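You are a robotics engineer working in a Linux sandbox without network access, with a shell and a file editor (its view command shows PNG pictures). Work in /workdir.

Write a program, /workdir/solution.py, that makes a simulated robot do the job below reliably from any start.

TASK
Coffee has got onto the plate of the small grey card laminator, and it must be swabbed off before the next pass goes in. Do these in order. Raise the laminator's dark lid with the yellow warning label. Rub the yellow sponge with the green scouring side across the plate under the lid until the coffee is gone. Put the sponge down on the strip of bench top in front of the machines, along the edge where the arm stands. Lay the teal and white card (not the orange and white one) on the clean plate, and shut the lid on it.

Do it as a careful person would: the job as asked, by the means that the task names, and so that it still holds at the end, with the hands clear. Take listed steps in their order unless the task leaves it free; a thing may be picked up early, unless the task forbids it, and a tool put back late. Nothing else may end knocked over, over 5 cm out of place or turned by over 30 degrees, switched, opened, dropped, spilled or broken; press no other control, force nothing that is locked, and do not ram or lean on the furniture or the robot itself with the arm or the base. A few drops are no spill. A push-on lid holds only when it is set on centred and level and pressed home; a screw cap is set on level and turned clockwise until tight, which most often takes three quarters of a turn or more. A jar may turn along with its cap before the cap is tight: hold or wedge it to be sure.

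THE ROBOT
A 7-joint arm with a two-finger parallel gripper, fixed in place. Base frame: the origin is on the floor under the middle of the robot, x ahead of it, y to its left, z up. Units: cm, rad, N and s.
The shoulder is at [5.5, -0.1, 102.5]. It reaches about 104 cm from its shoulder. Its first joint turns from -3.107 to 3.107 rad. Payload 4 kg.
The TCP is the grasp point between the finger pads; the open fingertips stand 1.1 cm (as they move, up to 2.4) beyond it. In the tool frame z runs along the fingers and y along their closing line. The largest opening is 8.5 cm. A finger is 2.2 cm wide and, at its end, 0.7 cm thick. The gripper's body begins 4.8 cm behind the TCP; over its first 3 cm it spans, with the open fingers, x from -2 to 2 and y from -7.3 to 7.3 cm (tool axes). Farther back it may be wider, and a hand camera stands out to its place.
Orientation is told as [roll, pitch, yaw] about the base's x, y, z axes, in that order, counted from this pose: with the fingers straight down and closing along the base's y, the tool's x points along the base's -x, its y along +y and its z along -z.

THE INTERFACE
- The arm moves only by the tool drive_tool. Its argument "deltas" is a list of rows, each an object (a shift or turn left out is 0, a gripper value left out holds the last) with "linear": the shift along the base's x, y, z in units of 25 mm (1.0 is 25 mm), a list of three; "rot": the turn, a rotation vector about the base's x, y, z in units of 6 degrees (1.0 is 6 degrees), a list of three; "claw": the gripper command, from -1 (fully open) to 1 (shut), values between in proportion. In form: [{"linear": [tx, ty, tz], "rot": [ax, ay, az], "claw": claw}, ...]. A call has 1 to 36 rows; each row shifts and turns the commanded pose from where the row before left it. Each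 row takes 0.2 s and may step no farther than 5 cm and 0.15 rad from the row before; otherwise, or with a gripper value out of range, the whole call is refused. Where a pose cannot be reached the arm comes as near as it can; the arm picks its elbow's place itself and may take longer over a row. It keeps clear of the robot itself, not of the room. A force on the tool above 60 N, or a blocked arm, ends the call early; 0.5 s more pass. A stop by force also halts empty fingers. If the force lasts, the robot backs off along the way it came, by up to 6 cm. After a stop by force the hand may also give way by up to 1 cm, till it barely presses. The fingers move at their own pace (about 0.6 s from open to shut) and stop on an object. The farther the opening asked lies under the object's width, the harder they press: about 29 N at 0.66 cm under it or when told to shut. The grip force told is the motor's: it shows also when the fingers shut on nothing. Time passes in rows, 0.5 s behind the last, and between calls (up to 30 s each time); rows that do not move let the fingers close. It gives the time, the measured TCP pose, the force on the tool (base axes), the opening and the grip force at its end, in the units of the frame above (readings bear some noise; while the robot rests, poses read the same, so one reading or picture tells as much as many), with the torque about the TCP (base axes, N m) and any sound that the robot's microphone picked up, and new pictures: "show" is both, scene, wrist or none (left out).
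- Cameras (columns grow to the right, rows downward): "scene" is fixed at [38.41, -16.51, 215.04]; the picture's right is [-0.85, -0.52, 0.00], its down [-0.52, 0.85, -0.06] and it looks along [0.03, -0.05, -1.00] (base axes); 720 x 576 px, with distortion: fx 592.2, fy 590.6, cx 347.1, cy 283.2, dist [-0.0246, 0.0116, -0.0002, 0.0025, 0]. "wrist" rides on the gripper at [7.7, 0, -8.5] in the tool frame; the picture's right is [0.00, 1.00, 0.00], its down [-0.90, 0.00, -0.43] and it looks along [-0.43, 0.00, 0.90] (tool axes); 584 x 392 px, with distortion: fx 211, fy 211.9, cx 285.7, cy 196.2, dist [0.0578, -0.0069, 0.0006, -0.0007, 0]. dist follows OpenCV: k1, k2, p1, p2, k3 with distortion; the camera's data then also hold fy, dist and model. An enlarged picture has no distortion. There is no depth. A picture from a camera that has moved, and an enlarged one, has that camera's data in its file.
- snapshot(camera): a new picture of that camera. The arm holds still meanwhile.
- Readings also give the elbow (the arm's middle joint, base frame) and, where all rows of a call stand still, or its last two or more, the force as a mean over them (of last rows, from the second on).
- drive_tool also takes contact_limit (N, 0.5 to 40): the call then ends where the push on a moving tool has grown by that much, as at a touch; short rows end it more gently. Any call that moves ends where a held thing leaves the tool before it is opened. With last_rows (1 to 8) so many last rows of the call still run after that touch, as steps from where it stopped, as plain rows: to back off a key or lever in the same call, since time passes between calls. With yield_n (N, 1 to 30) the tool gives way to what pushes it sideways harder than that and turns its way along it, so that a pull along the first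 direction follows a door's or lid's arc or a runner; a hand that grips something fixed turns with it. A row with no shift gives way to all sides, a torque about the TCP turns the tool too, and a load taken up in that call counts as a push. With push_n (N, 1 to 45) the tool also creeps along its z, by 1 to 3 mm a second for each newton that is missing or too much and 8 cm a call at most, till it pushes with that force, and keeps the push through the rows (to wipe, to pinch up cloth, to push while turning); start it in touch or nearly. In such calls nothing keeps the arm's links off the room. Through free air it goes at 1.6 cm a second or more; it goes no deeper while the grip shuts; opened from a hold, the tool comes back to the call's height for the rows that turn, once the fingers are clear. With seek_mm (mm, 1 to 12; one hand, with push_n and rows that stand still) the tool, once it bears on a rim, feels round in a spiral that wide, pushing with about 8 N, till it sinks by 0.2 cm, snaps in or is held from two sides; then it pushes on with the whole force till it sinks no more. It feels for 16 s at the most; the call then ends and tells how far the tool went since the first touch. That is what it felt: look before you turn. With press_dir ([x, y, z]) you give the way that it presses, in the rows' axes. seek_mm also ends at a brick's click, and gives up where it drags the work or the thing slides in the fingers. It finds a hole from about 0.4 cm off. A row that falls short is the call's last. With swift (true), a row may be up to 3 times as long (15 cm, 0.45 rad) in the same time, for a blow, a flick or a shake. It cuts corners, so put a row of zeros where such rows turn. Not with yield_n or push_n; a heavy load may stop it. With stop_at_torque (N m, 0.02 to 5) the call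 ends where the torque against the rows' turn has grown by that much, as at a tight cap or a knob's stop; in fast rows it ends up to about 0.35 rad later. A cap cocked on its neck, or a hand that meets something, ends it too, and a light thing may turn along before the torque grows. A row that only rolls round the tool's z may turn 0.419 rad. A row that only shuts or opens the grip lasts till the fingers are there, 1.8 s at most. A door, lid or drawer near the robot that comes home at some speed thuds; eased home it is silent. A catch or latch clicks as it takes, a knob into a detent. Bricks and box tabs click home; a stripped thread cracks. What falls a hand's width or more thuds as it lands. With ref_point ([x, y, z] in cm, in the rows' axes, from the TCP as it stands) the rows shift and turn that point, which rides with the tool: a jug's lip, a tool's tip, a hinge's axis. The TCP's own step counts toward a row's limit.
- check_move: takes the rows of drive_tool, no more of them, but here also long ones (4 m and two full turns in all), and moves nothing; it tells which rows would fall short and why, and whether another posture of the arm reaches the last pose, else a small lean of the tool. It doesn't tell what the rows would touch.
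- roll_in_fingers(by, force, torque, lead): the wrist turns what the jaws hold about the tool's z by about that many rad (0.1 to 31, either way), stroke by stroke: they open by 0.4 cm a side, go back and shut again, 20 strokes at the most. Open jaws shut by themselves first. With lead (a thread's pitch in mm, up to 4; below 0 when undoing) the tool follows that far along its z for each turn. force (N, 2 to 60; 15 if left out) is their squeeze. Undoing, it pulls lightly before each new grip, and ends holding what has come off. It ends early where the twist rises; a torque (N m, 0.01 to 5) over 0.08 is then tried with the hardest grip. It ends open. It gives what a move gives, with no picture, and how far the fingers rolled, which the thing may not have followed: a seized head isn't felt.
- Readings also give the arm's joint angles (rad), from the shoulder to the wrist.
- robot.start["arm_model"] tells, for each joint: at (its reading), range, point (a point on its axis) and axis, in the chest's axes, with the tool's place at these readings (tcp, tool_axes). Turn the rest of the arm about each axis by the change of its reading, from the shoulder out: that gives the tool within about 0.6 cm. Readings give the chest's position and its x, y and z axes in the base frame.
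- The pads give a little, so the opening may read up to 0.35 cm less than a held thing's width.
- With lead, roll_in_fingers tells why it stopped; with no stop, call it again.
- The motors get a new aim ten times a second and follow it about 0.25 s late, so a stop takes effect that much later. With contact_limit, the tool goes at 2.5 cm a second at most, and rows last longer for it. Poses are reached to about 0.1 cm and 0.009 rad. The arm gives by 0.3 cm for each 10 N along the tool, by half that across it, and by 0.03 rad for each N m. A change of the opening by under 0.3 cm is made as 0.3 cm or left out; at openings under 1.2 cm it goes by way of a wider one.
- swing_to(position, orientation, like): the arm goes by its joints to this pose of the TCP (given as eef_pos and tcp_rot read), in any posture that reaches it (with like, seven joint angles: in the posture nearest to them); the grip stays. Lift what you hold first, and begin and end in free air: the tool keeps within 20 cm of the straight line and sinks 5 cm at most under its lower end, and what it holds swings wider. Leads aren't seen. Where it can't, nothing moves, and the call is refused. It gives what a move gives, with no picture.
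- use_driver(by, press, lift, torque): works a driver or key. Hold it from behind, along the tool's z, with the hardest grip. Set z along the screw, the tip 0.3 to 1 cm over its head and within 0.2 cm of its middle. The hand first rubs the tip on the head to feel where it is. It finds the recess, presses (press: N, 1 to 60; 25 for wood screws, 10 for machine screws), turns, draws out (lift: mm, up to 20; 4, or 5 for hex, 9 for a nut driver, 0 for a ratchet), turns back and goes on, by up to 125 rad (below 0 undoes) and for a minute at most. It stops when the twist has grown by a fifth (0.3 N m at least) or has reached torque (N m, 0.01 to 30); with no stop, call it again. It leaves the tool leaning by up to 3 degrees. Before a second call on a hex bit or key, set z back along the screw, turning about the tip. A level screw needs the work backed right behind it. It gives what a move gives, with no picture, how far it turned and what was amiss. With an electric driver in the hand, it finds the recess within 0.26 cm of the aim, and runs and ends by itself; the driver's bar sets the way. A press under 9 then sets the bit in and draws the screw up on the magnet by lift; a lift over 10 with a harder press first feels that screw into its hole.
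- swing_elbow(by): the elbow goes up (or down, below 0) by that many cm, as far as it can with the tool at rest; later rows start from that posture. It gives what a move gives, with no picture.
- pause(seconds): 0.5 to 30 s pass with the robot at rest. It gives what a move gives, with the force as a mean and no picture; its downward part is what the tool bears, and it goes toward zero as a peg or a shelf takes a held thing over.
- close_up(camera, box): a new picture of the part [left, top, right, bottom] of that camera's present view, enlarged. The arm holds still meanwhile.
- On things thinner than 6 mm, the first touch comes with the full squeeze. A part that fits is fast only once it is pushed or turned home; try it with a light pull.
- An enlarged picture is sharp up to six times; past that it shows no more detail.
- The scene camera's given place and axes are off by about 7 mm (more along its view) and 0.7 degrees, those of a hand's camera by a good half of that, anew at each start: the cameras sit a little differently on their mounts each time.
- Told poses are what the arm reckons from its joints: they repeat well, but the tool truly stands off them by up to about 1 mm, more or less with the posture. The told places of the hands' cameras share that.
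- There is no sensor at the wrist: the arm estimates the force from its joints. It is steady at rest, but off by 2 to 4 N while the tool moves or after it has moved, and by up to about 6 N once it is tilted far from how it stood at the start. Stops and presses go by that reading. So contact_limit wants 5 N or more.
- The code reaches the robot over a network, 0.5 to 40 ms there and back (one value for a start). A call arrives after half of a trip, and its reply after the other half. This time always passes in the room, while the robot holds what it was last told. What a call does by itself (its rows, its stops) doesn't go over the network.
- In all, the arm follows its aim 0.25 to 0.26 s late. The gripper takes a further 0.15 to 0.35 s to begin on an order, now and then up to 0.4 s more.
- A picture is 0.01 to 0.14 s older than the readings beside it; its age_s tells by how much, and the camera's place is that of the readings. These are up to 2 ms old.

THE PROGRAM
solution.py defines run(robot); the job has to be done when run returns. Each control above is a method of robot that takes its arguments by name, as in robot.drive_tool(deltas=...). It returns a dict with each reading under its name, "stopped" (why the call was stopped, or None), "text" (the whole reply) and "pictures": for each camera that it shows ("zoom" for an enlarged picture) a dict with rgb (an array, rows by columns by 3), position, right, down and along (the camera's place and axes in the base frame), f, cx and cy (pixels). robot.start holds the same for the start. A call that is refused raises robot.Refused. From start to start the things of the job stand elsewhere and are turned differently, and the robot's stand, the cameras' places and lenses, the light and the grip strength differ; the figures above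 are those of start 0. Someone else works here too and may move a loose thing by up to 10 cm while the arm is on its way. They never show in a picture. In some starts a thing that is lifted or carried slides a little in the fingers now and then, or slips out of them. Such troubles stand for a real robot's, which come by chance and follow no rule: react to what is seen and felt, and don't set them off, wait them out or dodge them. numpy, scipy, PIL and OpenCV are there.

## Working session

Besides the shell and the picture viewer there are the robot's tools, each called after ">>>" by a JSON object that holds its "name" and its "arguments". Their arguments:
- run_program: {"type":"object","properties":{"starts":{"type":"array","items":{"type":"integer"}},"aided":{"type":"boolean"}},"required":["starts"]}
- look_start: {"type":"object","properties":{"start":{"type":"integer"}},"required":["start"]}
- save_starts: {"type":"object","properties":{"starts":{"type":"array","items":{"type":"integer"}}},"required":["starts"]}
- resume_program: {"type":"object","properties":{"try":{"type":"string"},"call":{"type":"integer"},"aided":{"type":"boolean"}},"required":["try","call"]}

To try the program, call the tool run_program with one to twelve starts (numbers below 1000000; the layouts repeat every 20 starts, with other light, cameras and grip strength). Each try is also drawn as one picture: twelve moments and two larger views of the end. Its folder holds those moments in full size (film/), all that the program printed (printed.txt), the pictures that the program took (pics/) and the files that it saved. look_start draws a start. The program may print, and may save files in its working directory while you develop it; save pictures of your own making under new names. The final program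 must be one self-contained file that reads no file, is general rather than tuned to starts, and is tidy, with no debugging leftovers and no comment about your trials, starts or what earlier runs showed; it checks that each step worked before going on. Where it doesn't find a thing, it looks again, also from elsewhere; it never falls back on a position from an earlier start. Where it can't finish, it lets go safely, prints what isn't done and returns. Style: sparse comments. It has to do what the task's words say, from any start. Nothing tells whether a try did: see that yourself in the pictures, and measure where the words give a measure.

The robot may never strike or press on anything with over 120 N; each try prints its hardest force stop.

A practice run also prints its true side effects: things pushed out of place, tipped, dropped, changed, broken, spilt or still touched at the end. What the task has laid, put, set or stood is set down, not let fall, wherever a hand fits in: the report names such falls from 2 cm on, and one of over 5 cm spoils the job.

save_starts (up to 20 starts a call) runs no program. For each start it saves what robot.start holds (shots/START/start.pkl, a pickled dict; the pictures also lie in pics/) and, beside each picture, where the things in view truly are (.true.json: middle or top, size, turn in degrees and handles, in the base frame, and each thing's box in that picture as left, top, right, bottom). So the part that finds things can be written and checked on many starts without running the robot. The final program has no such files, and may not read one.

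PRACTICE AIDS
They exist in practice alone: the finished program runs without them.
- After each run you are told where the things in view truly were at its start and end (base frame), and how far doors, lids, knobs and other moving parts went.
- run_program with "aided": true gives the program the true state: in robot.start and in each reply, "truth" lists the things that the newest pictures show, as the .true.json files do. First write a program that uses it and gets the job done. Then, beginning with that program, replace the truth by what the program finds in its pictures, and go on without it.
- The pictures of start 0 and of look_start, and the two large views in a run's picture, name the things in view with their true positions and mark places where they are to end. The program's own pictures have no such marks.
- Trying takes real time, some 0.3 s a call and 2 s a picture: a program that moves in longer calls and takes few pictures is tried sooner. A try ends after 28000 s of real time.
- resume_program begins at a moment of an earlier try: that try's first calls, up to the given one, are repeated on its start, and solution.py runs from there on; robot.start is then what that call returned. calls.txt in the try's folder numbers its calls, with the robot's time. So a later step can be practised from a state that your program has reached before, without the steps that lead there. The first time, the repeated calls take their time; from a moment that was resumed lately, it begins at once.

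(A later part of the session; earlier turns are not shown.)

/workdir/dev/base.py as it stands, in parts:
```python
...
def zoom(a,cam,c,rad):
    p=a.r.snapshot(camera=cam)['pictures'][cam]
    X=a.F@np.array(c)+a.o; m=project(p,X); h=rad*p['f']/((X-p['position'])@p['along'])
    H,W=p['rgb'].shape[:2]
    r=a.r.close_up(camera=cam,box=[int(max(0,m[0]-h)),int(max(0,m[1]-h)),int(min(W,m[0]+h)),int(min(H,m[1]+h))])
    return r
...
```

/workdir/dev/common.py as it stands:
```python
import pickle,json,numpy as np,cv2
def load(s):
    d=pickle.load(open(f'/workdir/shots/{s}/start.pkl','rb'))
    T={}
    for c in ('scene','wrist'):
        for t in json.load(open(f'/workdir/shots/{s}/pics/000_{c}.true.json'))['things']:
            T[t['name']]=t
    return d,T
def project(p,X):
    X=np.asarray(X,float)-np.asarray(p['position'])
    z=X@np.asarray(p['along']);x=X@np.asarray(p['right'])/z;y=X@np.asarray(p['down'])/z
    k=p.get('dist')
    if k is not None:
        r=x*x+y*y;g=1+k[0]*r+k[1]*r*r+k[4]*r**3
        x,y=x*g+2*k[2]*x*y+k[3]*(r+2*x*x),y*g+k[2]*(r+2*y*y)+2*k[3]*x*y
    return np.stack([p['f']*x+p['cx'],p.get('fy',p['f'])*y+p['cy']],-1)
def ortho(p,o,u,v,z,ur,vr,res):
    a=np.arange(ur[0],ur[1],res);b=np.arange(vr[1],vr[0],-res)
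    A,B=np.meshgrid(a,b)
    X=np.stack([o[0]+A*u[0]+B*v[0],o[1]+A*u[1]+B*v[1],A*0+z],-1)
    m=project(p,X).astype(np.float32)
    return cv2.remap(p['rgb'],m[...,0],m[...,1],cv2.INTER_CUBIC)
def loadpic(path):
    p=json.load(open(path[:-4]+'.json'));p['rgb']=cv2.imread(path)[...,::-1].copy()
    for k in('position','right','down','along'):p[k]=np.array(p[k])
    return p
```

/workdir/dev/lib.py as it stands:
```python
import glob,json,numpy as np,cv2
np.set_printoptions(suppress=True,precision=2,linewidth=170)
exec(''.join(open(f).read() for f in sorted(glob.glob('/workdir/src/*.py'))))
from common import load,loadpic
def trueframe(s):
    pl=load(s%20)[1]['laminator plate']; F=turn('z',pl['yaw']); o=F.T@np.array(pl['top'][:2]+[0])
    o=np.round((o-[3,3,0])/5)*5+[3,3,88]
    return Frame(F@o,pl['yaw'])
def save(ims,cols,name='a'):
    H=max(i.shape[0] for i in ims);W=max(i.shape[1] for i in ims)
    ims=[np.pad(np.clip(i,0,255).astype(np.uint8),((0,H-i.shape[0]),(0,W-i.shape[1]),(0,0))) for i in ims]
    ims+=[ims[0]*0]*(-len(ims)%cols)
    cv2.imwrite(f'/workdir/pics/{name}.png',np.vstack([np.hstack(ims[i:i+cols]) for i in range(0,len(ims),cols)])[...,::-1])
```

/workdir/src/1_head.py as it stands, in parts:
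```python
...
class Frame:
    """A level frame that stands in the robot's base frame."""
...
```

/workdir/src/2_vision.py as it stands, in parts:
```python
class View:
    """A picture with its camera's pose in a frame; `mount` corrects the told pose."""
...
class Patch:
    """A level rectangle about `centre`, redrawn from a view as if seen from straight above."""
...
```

```bash
cd /workdir && cut -c1-200 runs/011_start0/log.txt | sed -n '26,30p;51,200p' | sed 's/stopped in row.*was asked//; s/: the force on the tool changed by as much as\?//' | grep -v '^turn_to.grip8.5'
```

```text
turn_to.move t78 [ 0.06  0.01 29.58] e[-0.    0.   -0.08] F[0.4 1.4 0. ] w8.52/0.1 | 94.5  
 swing True [ -0.3 -12.5  12.3] q[-1.6   0.43 -0.    1.81 -1.27  0.41  1.63] dq0.01 
 realign True [ 24.82 -71.43  87.97] 224.45 | [ 0.06 -0.11  5.53] 0.5 t
set_down.move t131 [-18.55 -26.19   4.65] e[-0.07 -0.09 -0.13] F[ 1.1 -0.2  1.5] w4.49/4.8 | [-18.51 -25.46   2.43] 0.0 t92.2   q[-1.75  0.23 -0.23  2.33 -1.34  0.38  1.97]
lower.move STOP t133 [-18.56 -26.22   3.57] e[-0.07 -0.12  0.01] F[0.7 1.  4.1] w4.51/5.9 | [-18.58 -25.53   1.63] 0.0 t91.2 stopped in row 9  q[-1.76  0.27
let_go.grip8.5 t135 [-18.52 -26.23   3.44] e[-0.04 -0.13 -0.12] F[0.8 1.8 2.1] w8.52/0.0 | [-18.58 -25.67   1.63] 0.0 t91.2   q[-1.76  0.27 -0.25  2.35 -1.48  0.35  2.12]
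let_go.move t136 [-18.61 -26.42   9.39] e[-0.09 -0.19 -0.05] F[0.4 0.1 0.6] w8.52/0.1 | [-18.58 -25.67   1.63] 0.0 t91.2   q[-1.7   0.1  -0.15  2.26 -0.99  0.49  1.58]
 swing True [-20.08 -35.07  10.31] q[-1.55 -0.1  -0.02  2.28 -0.41  0.63  0.86] dq0.03 
 edge True [ -0.01 -31.29   0.  ] -0.02
SEARCH find_sponge [-18.53 -25.66   3.2 ] 90.0 s0.89 | [-18.58 -25.67   1.63] 0.0 t91.2
 swing True [-11.77 -33.85  20.07] q[-1.6  -0.07  0.05  1.92 -0.26  0.93  0.63] dq0.05 
 swing True [ -6.12 -37.23  10.34] q[-1.66  0.07  0.15  2.12 -0.39  0.6   0.77] dq0.15 
 edge True [ -0.01 -31.08   0.  ] -0.01
SEARCH find_card [ -1.74 -29.36   0.08] -48.5 s0.94 | [ -1.71 -29.33   0.03] -48.5 t0
 swing True [ -5.89 -36.46  16.23] q[-1.63  0.01  0.16  1.97 -0.29  0.8   0.67] dq0.16 
 swing True [ -1.78 -28.66   8.45] q[-1.57  0.51  0.    1.45  0.    1.19  0.78] dq0.00 
slide.grip2.0 t152 [ -1.78 -28.67   8.47] e[-0.04 -0.01  0.01] F[-1.1  0.8  1.1] w1.97/0.1 | [ -1.71 -29.33   0.03] -48.5 t0   q[-1.57  0.51  0.    1.45  0.    1.19  0.78]
slide.move t153 [ -1.77 -28.61   4.96] e[-0.02  0.05 -0.  ] F[-1.8  0.1  0.4] w1.97/0.1 | [ -1.71 -29.33   0.03] -48.5 t0   q[-1.57  0.55  0.    1.51  0.    1.09  0.78]
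 same True [-0.1  -0.04  0.  ] -0.1 s0.62
slide.move t155 [ -1.76 -28.6    3.11] e[-0.01  0.06 -0.05] F[0.1 1.4 0.8] w1.97/0.1 | [ -1.71 -29.33   0.03] -48.5 t0   q[-1.57  0.57  0.01  1.53  0.    1.04  0.78]
slide.move STOP t158 [ -1.75 -28.68   2.51] e[-0.   -0.01 -0.  ] F[-0.4  1.5  2.4] w1.97/0.2 | [ -1.71 -29.33   0.03] -48.5 t0 stopped in row 13: the force on the tool changed by as much   q[-1.57  0.
slide.move t159 [ -1.74 -28.67   2.49] e[ 0.   -0.01  0.23] F[-1.5  1.   6.2] w1.97/0.3 | [ -1.71 -29.33   0.03] -48.5 t0   q[-1.57  0.57  0.01  1.54  0.    1.02  0.78]
slide.move t161 [ -1.91 -25.45   2.51] e[ 0.09 -0.06  0.25] F[-0.6 -1.3  7.6] w1.97/0.3 | [ -1.88 -26.22   0.03] -48.5 t0   q[-1.52  0.62  0.01  1.46 -0.    1.06  0.74]
slide.move t162 [ -1.97 -25.43   3.52] e[-0.06  0.01  0.01] F[ 0.3  1.6 -0.4] w1.97/0.0 | [ -1.81 -26.15   0.03] -48.5 t0   q[-1.52  0.61  0.01  1.45 -0.    1.09  0.74]
slide.move t163 [ -1.98 -25.5    8.48] e[-0.01 -0.06 -0.04] F[-0.6  1.  -0.9] w1.97/0.0 | [ -1.81 -26.15   0.03] -48.5 t0   q[-1.52  0.56  0.01  1.36 -0.01  1.22  0.74]
slide.grip8.5 t165 [ -1.95 -25.48   8.53] e[ 0.01 -0.04  0.01] F[ 0.1  0.6 -0.4] w8.52/0.0 | [ -1.81 -26.15   0.03] -48.5 t0   q[-1.52  0.56  0.01  1.36 -0.01  1.22  0.74]
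 swing True [ -6.   -34.14  10.37] q[-1.71  0.12  0.02  2.06 -0.35  0.6   0.73] dq0.02 
 edge True [ -0.01 -31.09   0.  ] -0.02
SEARCH find_card [ -1.9  -26.15   0.08] -48.6 s0.97 | [ -1.81 -26.15   0.03] -48.5 t0
 swing True [ -5.77 -34.93  16.17] q[-1.7   0.04  0.06  1.94 -0.28  0.8   0.65] dq0.06 
 swing True [ -1.93 -26.1    8.04] q[-1.51  0.55  0.05  1.38 -0.03  1.2  -0.09] dq0.05 
slide.grip5.5 t176 [ -1.93 -26.1    8.03] e[-0.03  0.05 -0.01] F[ 0.9 -1.3  0.6] w5.52/0.1 | [ -1.81 -26.15   0.03] -48.5 t0   q[-1.51  0.55  0.05  1.38 -0.03  1.2  -0.09]
slide.move t176 [ -1.91 -26.12   4.48] e[-0.01  0.03 -0.06] F[-0.4  0.6  0.6] w5.52/0.0 | [ -1.81 -26.15   0.03] -48.5 t0   q[-1.51  0.59  0.05  1.45 -0.03  1.11 -0.08]
 same True [-0.05  0.04  0.  ] -0.1 s0.66
slide.move t178 [ -1.9  -26.18   2.73] e[ 0.   -0.02 -0.01] F[0.5 0.6 1.7] w5.52/0.0 | [ -1.81 -26.15   0.03] -48.5 t0   q[-1.51  0.61  0.05  1.48 -0.04  1.06 -0.08]
slide.move STOP t182 [ -1.86 -26.15   2.09] e[ 0.04 -0.    0.  ] F[ 0.8 -0.1  0.9] w5.52/0.1 | [ -1.81 -26.15   0.03] -48.5 t0 stopped in row 13: the force on the tool changed by as much   q[-1.5   0.
slide.move t182 [ -1.86 -26.16   2.08] e[ 0.05 -0.01  0.24] F[ 0.1 -1.2  5.2] w5.57/0.9 | [ -1.81 -26.15   0.03] -48.5 t0   q[-1.5   0.61  0.06  1.48 -0.04  1.04 -0.08]
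slide.move t187 [ -1.84 -26.12   2.07] e[ 0.17 -0.03  0.23] F[0.7 0.1 6.3] w5.57/1.2 | [ -2.74 -25.66   0.03] 85.5 t0   q[-1.29  0.63  0.41  1.49 -0.27  1.07 -1.17]
slide.move t189 [ -1.77 -26.1    3.09] e[0.07 0.01 0.02] F[-0.3  1.  -1. ] w5.52/0.1 | [ -2.81 -25.59   0.03] 85.5 t0   q[-1.29  0.62  0.41  1.48 -0.27  1.09 -1.17]
slide.move t190 [ -1.72 -26.19   8.14] e[ 0.05 -0.09  0.05] F[-0.1  0.9 -0.1] w5.52/0.1 | [ -2.81 -25.59   0.03] 85.5 t0   q[-1.29  0.57  0.41  1.4  -0.23  1.22 -1.2 ]
slide.grip8.5 t191 [ -1.71 -26.19   8.05] e[ 0.06 -0.08 -0.04] F[-0.4  1.1  0.4] w8.52/0.1 | [ -2.81 -25.59   0.03] 85.5 t0   q[-1.29  0.57  0.41  1.4  -0.23  1.22 -1.2 ]
 swing True [ -6.02 -34.03  10.31] q[-1.7   0.12  0.02  2.06 -0.34  0.6   0.71] dq0.03 
 edge True [  0.   -31.09   0.  ] 0.01
SEARCH find_card [ -2.87 -25.63   0.08] 85.4 s0.97 | [ -2.81 -25.59   0.03] 85.5 t0
 swing True [ -6.12 -34.74  16.24] q[-1.7   0.03  0.05  1.94 -0.29  0.79  0.65] dq0.05 
 swing True [ -2.89 -25.66   7.99] q[-1.48  0.55  0.06  1.4  -0.03  1.19 -0.9 ] dq0.06 
slide.grip5.5 t208 [ -2.89 -25.66   7.99] e[-0.03 -0.03 -0.05] F[0.7 0.7 0.3] w5.52/0.1 | [ -2.81 -25.59   0.03] 85.5 t0   q[-1.48  0.55  0.06  1.4  -0.03  1.19 -0.9 ]
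slide.move t208 [ -2.92 -25.63   4.55] e[-0.05  0.    0.01] F[0.8 0.6 0.9] w5.52/0.0 | [ -2.81 -25.59   0.03] 85.5 t0   q[-1.48  0.58  0.07  1.46 -0.04  1.1  -0.9 ]
 same True [0.01 0.1  0.  ] 0.0 s0.67
slide.move t210 [ -2.91 -25.68   2.69] e[-0.04 -0.04 -0.05] F[-0.4  1.9  2. ] w5.52/0.1 | [ -2.81 -25.59   0.03] 85.5 t0   q[-1.49  0.6   0.04  1.49 -0.03  1.05 -0.91]
slide.move STOP t214 [ -2.9  -25.63   2.1 ] e[-0.03  0.01 -0.01] F[0.3 1.  2.8] w5.52/0.5 | [ -2.81 -25.59   0.03] 85.5 t0 stopped in row 13: the force on the tool changed by as much   q[-1.49  0.61  
slide.move t214 [ -2.89 -25.59   2.09] e[-0.03  0.04  0.24] F[-0.9  0.3  6.4] w5.57/1.5 | [ -2.81 -25.59   0.03] 85.5 t0   q[-1.49  0.61  0.04  1.5  -0.03  1.03 -0.91]
slide.move t217 [ -1.89 -26.08   2.05] e[0.11 0.01 0.2 ] F[0.6 1.3 6.7] w5.57/1.3 | [ -2.6  -25.66   0.03] 75.5 t0   q[-1.42  0.62  0.18  1.49 -0.12  1.05 -1.29]
slide.move t218 [ -1.86 -26.11   2.97] e[ 0.02 -0.04 -0.08] F[-0.8  0.6 -0.5] w5.52/0.1 | [ -2.67 -25.73   0.03] 75.5 t0   q[-1.42  0.61  0.19  1.47 -0.12  1.07 -1.29]
slide.move t219 [ -1.91 -26.16   7.98] e[-0.05 -0.05  0.01] F[0.4 1.7 0.4] w5.52/0.0 | [ -2.67 -25.73   0.03] 75.5 t0   q[-1.42  0.55  0.2   1.4  -0.12  1.2  -1.3 ]
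slide.grip8.5 t220 [ -1.91 -26.16   7.95] e[-0.05 -0.05 -0.02] F[1.1 0.9 0.1] w8.52/0.1 | [ -2.67 -25.73   0.03] 75.5 t0   q[-1.42  0.55  0.2   1.4  -0.12  1.2  -1.3 ]
 swing True [ -6.03 -34.11  10.29] q[-1.71  0.12  0.02  2.06 -0.35  0.6   0.72] dq0.02 
 edge True [  0.   -31.09   0.  ] 0.01
SEARCH find_card [ -2.69 -25.68   0.08] 75.0 s0.97 | [ -2.67 -25.73   0.03] 75.5 t0
 swing True [ -6.08 -34.71  16.2 ] q[-1.7   0.03  0.05  1.94 -0.29  0.8   0.66] dq0.05 
 swing True [ -2.69 -25.71   8.08] q[-1.48  0.55  0.06  1.39 -0.03  1.2  -1.08] dq0.06 
slide.grip5.5 t238 [ -2.69 -25.71   8.08] e[ 0.   -0.03  0.04] F[-0.1  0.8  1.1] w5.52/0.1 | [ -2.67 -25.73   0.03] 75.5 t0   q[-1.48  0.55  0.06  1.39 -0.03  1.2  -1.08]
slide.move t238 [ -2.69 -25.68   4.54] e[ 0. -0.  0.] F[0.9 0.9 3.1] w5.52/0.0 | [ -2.67 -25.73   0.03] 75.5 t0   q[-1.48  0.58  0.07  1.45 -0.04  1.11 -1.07]
 same True [0.04 0.09 0.  ] -0.1 s0.67
slide.move t240 [ -2.71 -25.7    2.7 ] e[-0.02 -0.02 -0.04] F[0.3 1.  0.3] w5.52/0.0 | [ -2.67 -25.73   0.03] 75.5 t0   q[-1.49  0.6   0.04  1.48 -0.03  1.06 -1.08]
slide.move STOP t243 [ -2.7  -25.67   2.09] e[-0.01  0.01  0.  ] F[-0.4  2.2  3.7] w5.52/0.5 | [ -2.6  -25.66   0.03] 75.5 t0 stopped in row 12: the force on the tool changed by as much   q[-1.49  0.6
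slide.move t244 [ -2.69 -25.65   2.08] e[0.   0.03 0.24] F[-0.4  1.7  5.6] w5.57/0.2 | [ -2.6  -25.66   0.03] 75.5 t0   q[-1.49  0.61  0.04  1.49 -0.03  1.04 -1.08]
slide.move t246 [ -1.87 -26.13   2.08] e[ 0.13 -0.04  0.24] F[0.2 0.8 6.1] w5.57/1.4 | [ -2.45 -25.8    0.03] 72.5 t0   q[-1.45  0.61  0.13  1.49 -0.09  1.04 -1.32]
slide.move t247 [ -1.89 -26.17   3.14] e[-0.02 -0.04  0.06] F[0.7 1.  0.2] w5.52/0.0 | [ -2.53 -25.73   0.03] 72.5 t0   q[-1.45  0.6   0.14  1.48 -0.09  1.07 -1.32]
slide.move t248 [ -1.92 -26.17   8.2 ] e[-0.03 -0.    0.06] F[-0.4  0.3 -0.2] w5.52/0.0 | [ -2.53 -25.73   0.03] 72.5 t0   q[-1.44  0.55  0.15  1.39 -0.08  1.2  -1.32]
slide.grip8.5 t249 [ -1.92 -26.18   8.15] e[-0.03 -0.01  0.01] F[-0.5  1.5  0.3] w8.52/0.1 | [ -2.53 -25.73   0.03] 72.5 t0   q[-1.44  0.55  0.15  1.39 -0.08  1.2  -1.32]
 swing True [ -6.04 -34.13  10.34] q[-1.77  0.12 -0.04  2.06 -0.34  0.6   0.71] dq0.04 
 edge True [  0.01 -31.1    0.  ] 0.02
SEARCH find_card [ -2.58 -25.74   0.08] 71.8 s0.97 | [ -2.53 -25.73   0.03] 72.5 t0
 swing True [ -5.98 -34.83  16.19] q[-1.76  0.04 -0.01  1.94 -0.28  0.8   0.65] dq0.01 
 swing True [ -2.57 -25.76   8.09] q[-1.48  0.55  0.07  1.39 -0.04  1.2  -1.12] dq0.07 
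slide.grip5.5 t267 [ -2.57 -25.76   8.09] e[ 0.02 -0.02  0.05] F[ 0.6 -0.6  0.7] w5.52/0.0 | [ -2.53 -25.73   0.03] 72.5 t0   q[-1.48  0.55  0.07  1.39 -0.04  1.2  -1.12]
slide.move t268 [ -2.6  -25.69   4.54] e[-0.02  0.05  0.  ] F[1.  1.6 1.8] w5.52/0.1 | [ -2.53 -25.73   0.03] 72.5 t0   q[-1.49  0.58  0.05  1.45 -0.03  1.11 -1.13]
 same True [0.05 0.08 0.  ] -0.1 s0.68
slide.move t270 [ -2.6  -25.75   2.72] e[-0.02 -0.01 -0.02] F[0.3 1.8 1.2] w5.52/0.1 | [ -2.53 -25.73   0.03] 72.5 t0   q[-1.49  0.6   0.05  1.48 -0.03  1.06 -1.13]
slide.move STOP t273 [ -2.62 -25.74   2.09] e[-0.03  0.    0.  ] F[-0.5  0.5  2.7] w5.52/0.1 | [ -2.53 -25.73   0.03] 72.5 t0 stopped in row 12: the force on the tool changed by as much   q[-1.49  0.6
slide.move t273 [ -2.6  -25.71   2.08] e[-0.02  0.03  0.24] F[-0.6 -0.9  6. ] w5.57/0.6 | [ -2.53 -25.73   0.03] 72.5 t0   q[-1.49  0.61  0.05  1.49 -0.04  1.04 -1.13]
slide.move t275 [ -1.85 -26.08   2.1 ] e[0.14 0.02 0.26] F[0.5 1.9 5.7] w5.57/0.5 | [ -2.31 -25.8    0.03] 69.5 t0   q[-1.46  0.61  0.13  1.49 -0.08  1.04 -1.32]
slide.move t276 [ -1.81 -26.1    3.09] e[ 0.04 -0.01 -0.01] F[ 0.1  1.6 -1. ] w5.52/0.0 | [ -2.38 -25.87   0.03] 69.5 t0   q[-1.46  0.6   0.13  1.47 -0.08  1.07 -1.32]
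slide.move t277 [ -1.83 -26.13   8.15] e[-0.02 -0.04  0.06] F[-0.   1.3  0.8] w5.52/0.0 | [ -2.38 -25.87   0.03] 69.5 t0   q[-1.45  0.55  0.15  1.39 -0.08  1.2  -1.32]
slide.grip8.5 t278 [ -1.81 -26.14   8.11] e[ 0.   -0.04  0.02] F[0.4 1.4 1. ] w8.52/0.1 | [ -2.38 -25.87   0.03] 69.5 t0   q[-1.45  0.55  0.15  1.39 -0.08  1.2  -1.32]
 swing True [ -6.03 -34.07  10.31] q[-1.71  0.12  0.02  2.06 -0.35  0.6   0.73] dq0.02 
 edge True [  0.01 -31.1    0.  ] 0.03
SEARCH find_card [ -2.43 -25.82   0.08] 69.2 s0.98 | [ -2.38 -25.87   0.03] 69.5 t0
 swing True [ -5.9  -34.82  16.21] q[-1.7   0.04  0.05  1.94 -0.29  0.8   0.66] dq0.05 
 swing True [ -2.47 -25.8    8.03] q[-1.48  0.55  0.07  1.4  -0.04  1.2  -1.17] dq0.07 
slide.grip5.5 t296 [ -2.46 -25.81   8.03] e[-0.03  0.01 -0.01] F[-0.1  0.3  2.2] w5.52/0.0 | [ -2.38 -25.87   0.03] 69.5 t0   q[-1.48  0.55  0.07  1.4  -0.04  1.2  -1.17]
slide.move t297 [ -2.48 -25.81   4.48] e[-0.05  0.01 -0.06] F[0.8 0.9 2.4] w5.52/0.1 | [ -2.38 -25.87   0.03] 69.5 t0   q[-1.5   0.58  0.04  1.45 -0.03  1.1  -1.18]
 same True [0.03 0.11 0.  ] 0.1 s0.68
slide.move t299 [ -2.47 -25.78   2.72] e[-0.03  0.04 -0.02] F[-1.  -0.4  2.4] w5.52/0.0 | [ -2.38 -25.87   0.03] 69.5 t0   q[-1.5   0.6   0.05  1.48 -0.03  1.06 -1.18]
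slide.move STOP t302 [ -2.45 -25.79   2.09] e[-0.01  0.03  0.  ] F[1.3 0.9 2.2] w5.52/0.3 | [ -2.38 -25.87   0.03] 69.5 t0 stopped in row 14: the force on the tool changed by as much   q[-1.49  0.61  
slide.move t303 [ -2.44 -25.77   2.08] e[-0.01  0.05  0.24] F[0.8 0.4 5.8] w5.57/1.8 | [ -2.38 -25.87   0.03] 69.5 t0   q[-1.49  0.61  0.05  1.49 -0.04  1.04 -1.18]
slide.move t304 [ -1.91 -26.08   2.06] e[0.08 0.02 0.22] F[ 1.9 -0.9  5.5] w5.57/0.6 | [ -2.24 -25.87   0.03] 66.5 t0   q[-1.47  0.61  0.11  1.49 -0.07  1.04 -1.33]
slide.move t306 [ -1.89 -26.13   3.03] e[ 0.01 -0.04 -0.03] F[0.3 1.3 0.1] w5.52/0.1 | [ -2.24 -25.87   0.03] 66.5 t0   q[-1.47  0.6   0.11  1.48 -0.07  1.06 -1.33]
slide.move t307 [ -1.89 -26.15   8.01] e[ 0.   -0.03 -0.02] F[0.2 0.2 0.4] w5.52/0.1 | [ -2.24 -25.87   0.03] 66.5 t0   q[-1.46  0.55  0.13  1.4  -0.07  1.2  -1.33]
slide.grip8.5 t308 [ -1.88 -26.15   8.01] e[ 0.01 -0.03 -0.02] F[0.3 0.3 0.6] w8.52/0.1 | [ -2.24 -25.87   0.03] 66.5 t0   q[-1.46  0.55  0.13  1.4  -0.07  1.2  -1.33]
 swing True [ -6.02 -34.09  10.34] q[-1.73  0.12  0.01  2.06 -0.35  0.6   0.73] dq0.01 
 edge True [ -0.   -31.11   0.  ] -0.00
SEARCH find_card [ -2.3  -25.92   0.08] 66.2 s0.98 | [ -2.24 -25.87   0.03] 66.5 t0
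 swing True [ -2.25 -24.88   8.45] q[-1.51  0.57  0.01  1.35 -0.01  1.23  0.73] dq0.01 
slide.grip2.5 t320 [ -2.27 -24.87   8.43] e[ 0.02  0.05 -0.  ] F[0.4 0.4 1.1] w2.52/0.1 | [ -2.24 -25.87   0.03] 66.5 t0   q[-1.51  0.57  0.01  1.35 -0.01  1.23  0.73]
slide.move t321 [ -2.29 -24.92   4.91] e[ 0.    0.   -0.02] F[ 0.5 -0.3  0.1] w2.52/0.1 | [ -2.24 -25.87   0.03] 66.5 t0   q[-1.51  0.6   0.02  1.41 -0.01  1.13  0.73]
 same True [-0.1  -0.04  0.  ] -0.4 s0.56
slide.move t323 [ -2.29 -24.92   3.11] e[ 0.    0.   -0.02] F[0.3 0.5 1.8] w2.52/0.0 | [ -2.24 -25.87   0.03] 66.5 t0   q[-1.51  0.62  0.02  1.44 -0.01  1.09  0.73]
slide.move STOP t326 [ -2.21 -24.88   2.5 ] e[ 0.08  0.04 -0.01] F[-0.2  0.8  3.6] w2.52/0.1 | [ -2.24 -25.87   0.03] 66.5 t0 stopped in row 13: the force on the tool changed by as much   q[-1.51  0.6
slide.move t327 [ -2.21 -24.88   2.49] e[0.09 0.04 0.24] F[-1.  -0.3  7.6] w2.52/0.1 | [ -2.24 -25.87   0.03] 66.5 t0   q[-1.51  0.62  0.02  1.45 -0.01  1.07  0.73]
slide.move t329 [ -2.3  -29.78   2.46] e[0.   0.18 0.21] F[0.4 3.  5.4] w2.52/0.1 | [ -2.27 -30.61   0.03] 66.5 t0   q[-1.57  0.55  0.02  1.59 -0.02  1.    0.8 ]
slide.move t331 [ -2.31 -29.74   3.46] e[-0.01  0.04  0.  ] F[-0.2  1.1 -0.4] w2.52/0.1 | [ -2.26 -30.75   0.03] 66.5 t0   q[-1.57  0.54  0.02  1.57 -0.02  1.03  0.8 ]
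slide.move t332 [ -2.32 -29.69   8.46] e[-0.01  0.05  0.  ] F[-0.1  0.8 -0.8] w2.52/0.1 | [ -2.26 -30.75   0.03] 66.5 t0   q[-1.56  0.49  0.03  1.49 -0.02  1.17  0.8 ]
slide.grip8.5 t333 [ -2.3  -29.69   8.41] e[ 0.01  0.04 -0.05] F[-0.5  1.3 -0.5] w8.52/0.0 | [ -2.26 -30.75   0.03] 66.5 t0   q[-1.56  0.49  0.03  1.49 -0.02  1.17  0.8 ]
 swing True [ -6.83 -38.75  10.41] q[-1.75  0.03  0.08  2.15 -0.37  0.61  0.77] dq0.08 
 edge True [ -0.   -31.11   0.  ] -0.00
SEARCH find_card [ -2.36 -30.76   0.08] 66.1 s0.97 | [ -2.26 -30.75   0.03] 66.5 t0
 swing True [ -1.02 -39.89  10.02] q[-2.5   0.91  0.03  2.   -1.28  1.67  1.35] dq0.03 
carry.grip2.2 t345 [ -1.02 -39.89  10.03] e[-0.    0.03 -0.05] F[-0.1  1.8  2.6] w2.21/0.1 | [ -2.26 -30.75   0.03] 66.5 t0   q[-2.5   0.9   0.03  2.   -1.28  1.67  1.35]
carry.move t346 [ -1.01 -39.89   0.01] e[ 0.01  0.03 -0.07] F[-0.   0.8  4.1] w2.21/0.0 | [ -2.26 -30.75   0.03] 66.5 t0   q[-2.51  1.16  0.02  1.92 -1.27  1.62  1.52]
carry.move t349 [ -1.64 -35.62   0.03] e[ 0.03 -0.15 -0.05] F[ 0.8 -4.3  3.3] w2.21/0.0 | [ -2.26 -30.75   0.03] 66.5 t0   q[-2.43  1.16 -0.02  1.95 -1.36  1.56  1.54]
carry.grip0.0 t350 [ -1.66 -35.61   0.04] e[ 0.01 -0.15 -0.04] F[-1.4 -4.2  2.9] w0.07/21.2 | [ -2.26 -30.75   0.03] 66.5 t1   q[-2.43  1.16 -0.02  1.96 -1.36  1.56  1.54]
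carry.move t352 [ -1.68 -35.44   0.92] e[-0.01  0.03  0.04] F[-0.   0.8  2.2] w0.12/21.6 | [ -2.34 -30.54   0.93] 66.5 t0   q[-2.43  1.13 -0.02  1.97 -1.37  1.56  1.53]
carry.move t362 [-2.84 -1.73 11.48] e[0.07 0.11 0.07] F[ 0.1 -0.3  2.7] w0.12/21.3 | [0.69 0.54 9.13] -2.5 t30   q[-0.39  0.93  1.16  1.66 -0.77  0.14 -1.72]
carry.move t364 [-2.9  -1.79 10.61] e[0.02 0.05 0.05] F[-0.3 -0.9  1.8] w0.12/21.4 | [0.62 0.47 8.23] -2.5 t30   q[-0.39  0.94  1.14  1.67 -0.78  0.12 -1.72]
carry.grip1.4 t365 [-2.89 -1.8  10.63] e[0.02 0.04 0.07] F[-0.3 -0.4  1.9] w1.39/0.1 | [0.55 0.39 7.83] -1.5 t27   q[-0.39  0.94  1.14  1.67 -0.78  0.12 -1.72]
carry.move t369 [-7.13 -4.49  8.23] e[0.07 0.05 0.03] F[1.6 0.7 1.9] w1.39/0.1 | [0.2  0.04 5.53] 1.5 t0   q[-0.28  0.93  1.13  1.81 -0.81  0.03 -1.74]
carry.move t370 [-7.06 -7.5  14.36] e[ 0.08 -0.    0.13] F[ 1.2 -0.2  3.3] w1.39/0.1 | [0.2  0.04 5.53] 1.5 t0   q[-0.2   0.81  1.27  1.86 -0.76  0.12 -1.68]
carry.grip8.5 t372 [-7.03 -7.45 14.32] e[0.1  0.05 0.09] F[0.9 0.2 2.1] w8.52/0.0 | [0.2  0.04 5.53] 1.5 t0   q[-0.2   0.82  1.27  1.86 -0.76  0.12 -1.68]
 swing True [ -0.33 -12.43  12.29] q[-1.59  0.44  0.01  1.81 -1.27  0.42  1.61] dq0.01 
 realign True [ 24.82 -71.43  87.97] 224.45 | [ 0.06 -0.11  5.53] 0.5 t
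SEARCH find_card [0.13 0.05 5.58] 1.2 s0.96 | [0.2  0.04 5.53] 1.5 t0
 swing True [ 0.05  2.38 28.88] q[-1.68  0.66 -0.38  0.95 -0.38  0.86  0.81] dq0.03 
turn_to.move t392 [-0.06  4.39 25.77] e[-0.06  0.03 -0.08] F[ 1.3 -0.1  2.4] w8.52/0.1 | 94.5  
turn_to.move t394 [ 0.03  7.46 23.25] e[ 0.03 -0.01 -0.09] F[-0.3 -1.4  1.4] w8.52/0.2 | 94.5  
turn_to.grip6.6 t396 [-0.03  7.47 23.37] e[-0.03  0.    0.03] F[-3.4  0.7  2.4] w7.01/17.4 | 94.7  
turn_to.move t399 [ 0.02  1.17 22.35] e[0.02 0.   0.15] F[0.4 0.9 5.2] w7.01/18.0 | 70.9  
turn_to.move t401 [ 0.02  1.26 22.48] e[ 0.02 -0.02  0.06] F[0.3 0.5 2.6] w8.47/0.0 | 70.8  
turn_to.grip6.6 t403 [ 0.02  1.27 22.36] e[ 0.02 -0.01 -0.06] F[2.4 0.9 2.1] w7.01/17.2 | 70.8  
turn_to.move t406 [ 0.08 -4.19 18.85] e[ 0.08 -0.07  0.  ] F[2.8 0.7 2.7] w7.01/17.2 | 46.7  
turn_to.move t408 [ 0.05 -3.99 19.05] e[ 0.05  0.02 -0.01] F[0.1 0.5 1.6] w8.47/0.1 | 46.7  
turn_to.grip6.6 t410 [ 0.08 -4.01 19.03] e[ 0.08  0.   -0.03] F[0.2 0.5 1.6] w7.01/17.1 | 46.6  
turn_to.move t413 [ 0.1  -7.66 13.58] e[ 0.1  -0.07 -0.06] F[ 1.6 -1.1  4.1] w7.01/17.8 | 22.2  
turn_to.move t416 [ 0.07 -7.5  13.86] e[ 0.07 -0.02  0.01] F[ 0.1 -0.3  2.4] w8.47/0.1 | 22.2  
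turn_to.grip6.6 t418 [ 0.12 -7.55 13.78] e[ 0.12 -0.07 -0.07] F[ 3.8 -1.   1.7] w7.01/17.4 | 21.8  
turn_to.move t421 [ 0.12 -8.72  8.  ] e[ 0.12 -0.07  0.54] F[ 1.6 -2.   9.2] w7.01/17.5 | -0.0  
```

View /workdir/runs/011_start0/film.png

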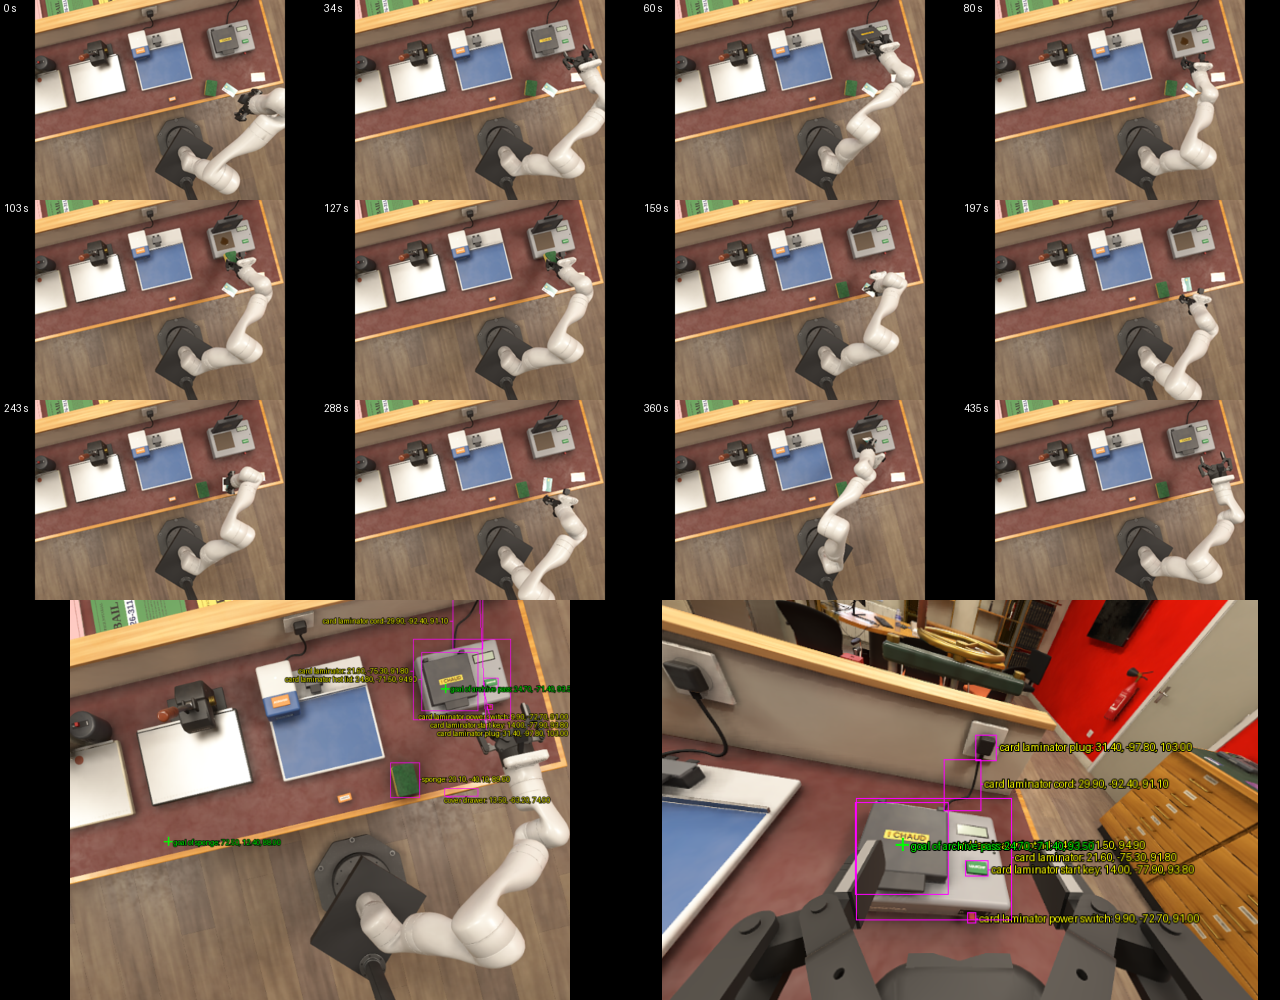

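```bash
cd /workdir && python3 -c "
import json
for t in json.load(open('shots/0/pics/000_scene.true.json'))['things']:
    if 'front' in t['name'] or 'plate' in t['name']: print(t)"
cat > solution.py <<'E'
def run(robot):
    print(robot.start['joint angles'], robot.start['elbow'])
    r=robot.drive_tool(deltas=[{"linear":[0.7,-0.7,0]}]*5)
    print(r['text'])
E
cd dev; cat > t4.py <<'E'
from lib import *
import glob
f=Frame([24.82,-71.43,87.97],224.45)
fs=sorted(glob.glob('/workdir/runs/011_start0/pics/*zoom.png'))
ims=[]
for n in fs[-5:-3]:
  p=loadpic(n); v=View(p,f)
  P=Patch(v,(-2,-31,0),10,7,0.025); im=P.rgb[::-1].copy()
  for y in range(-37,-24): im[int((-24-y)/0.025),:30]=255
  ims.append(im)
save(ims,2)
E
python3 t4.py
```

```text
{'name': 'binding bench front', 'top': [72.5, 12.4, 88.0], 'size': [240.0, 13.0], 'yaw': -135.0}
{'name': 'laminator plate', 'top': [24.8, -71.4, 93.5], 'size': [10.4, 9.0], 'yaw': -135.0}
```

>>> {"name": "resume_program", "arguments": {"try": "010_start0", "call": 59}}

```text
start 0: the program ran to its end; ended at 107 s after 1 calls; force stops 0; side effects: bench sponge is still touched; picture: runs/012_start0/film.png
truly, at the start (base frame, cm): card laminator hot lid middle [24.8, -71.5, 94.9], turned to -0.0 degrees (shut 0.0, open 95.0); sponge middle [16.3, -43.6, 89.6]; binding bench front top [72.5, 12.4, 88.0], turned -135.0 degrees; archive pass middle [5.5, -49.3, 88.0], turned 176.0 degrees; laminator plate top [24.8, -71.4, 93.5], turned -135.0 degrees
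truly, at the end (base frame, cm): card laminator hot lid middle [29.2, -75.9, 102.8], turned to 93.0 degrees (shut 0.0, open 95.0); sponge middle [22.5, -69.2, 97.0]; binding bench front top [72.5, 12.4, 88.0], turned -135.0 degrees; archive pass middle [5.5, -49.3, 88.0], turned 176.0 degrees; card laminator middle [21.6, -75.3, 91.8], turned -135.0 degrees; card laminator start key middle [14.0, -77.9, 93.8], slid to -0.0 (shut 0.0, open 0.2); card laminator cord middle [29.9, -92.4, 91.1]; cover drawer middle [13.5, -63.2, 74.0], slid to 0.0 (shut 0.0, open 34.3); shelf card middle [-5.3, -65.4, 88.0], turned -144.0 degrees; card laminator plug middle [31.4, -97.8, 103.0], turned -135.0 degrees; electric stapler magazine cover middle [58.8, -50.3, 92.8], turned to -0.0 degrees (shut 0.0, open 95.0)
truly, parts that move: card laminator hot lid turns from 0 (shut) to 95 (open) degrees: -0 at the start, -0 to 93 on the way, 93 at the end; card laminator power switch slides from 0 (shut) to 12 (open) mm: 0 at the start, 0 to 0 on the way, 0 at the end; card laminator start key slides from 0 (shut) to 2 (open) mm: -0 at the start, -0 to -0 on the way, -0 at the end; cover drawer slides from 0 (shut) to 343 (open) mm: 0 at the start, 0 to 0 on the way, 0 at the end; electric stapler magazine cover turns from 0 (shut) to 95 (open) degrees: -0 at the start, -0 to -0 on the way, -0 at the end; pencil drawer slides from 0 (shut) to 343 (open) mm: 0 at the start, 0 to 0 on the way, 0 at the end
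[-2.297, 1.225, -1.761, 1.52, -1.855, -1.121, 3.054] [-21.1, -28.61, 117.29]
time: 107.0
eef_pos: [21.95, -68.68, 99.24]
tcp_rot: [0.0, 0.646, 2.351]
contact_force: [0.2, -0.2, 0.9]
torque: [0.24, -0.07, 0.02]
width: 4.61
grip_force: 4.5
joint angles: [-1.977, 1.445, -2.058, 1.246, -1.489, -1.428, 3.068]
elbow: [-11.81, -37.7, 108.31]
out of reach, approached as far as the arm can: row 4 (row 4: joint 7 at its end (1 is at the shoulder); short by 0.4 cm and 0.0 rad)
joints allow a turn about the tool's z of: [6.109, 0.0]
chest position: [0.01, -0.01, 102.49]
chest axes: [[1.0, 0.0, 0.0], [0.0, 1.0, 0.0], [0.0, 0.0, 1.0]]
```

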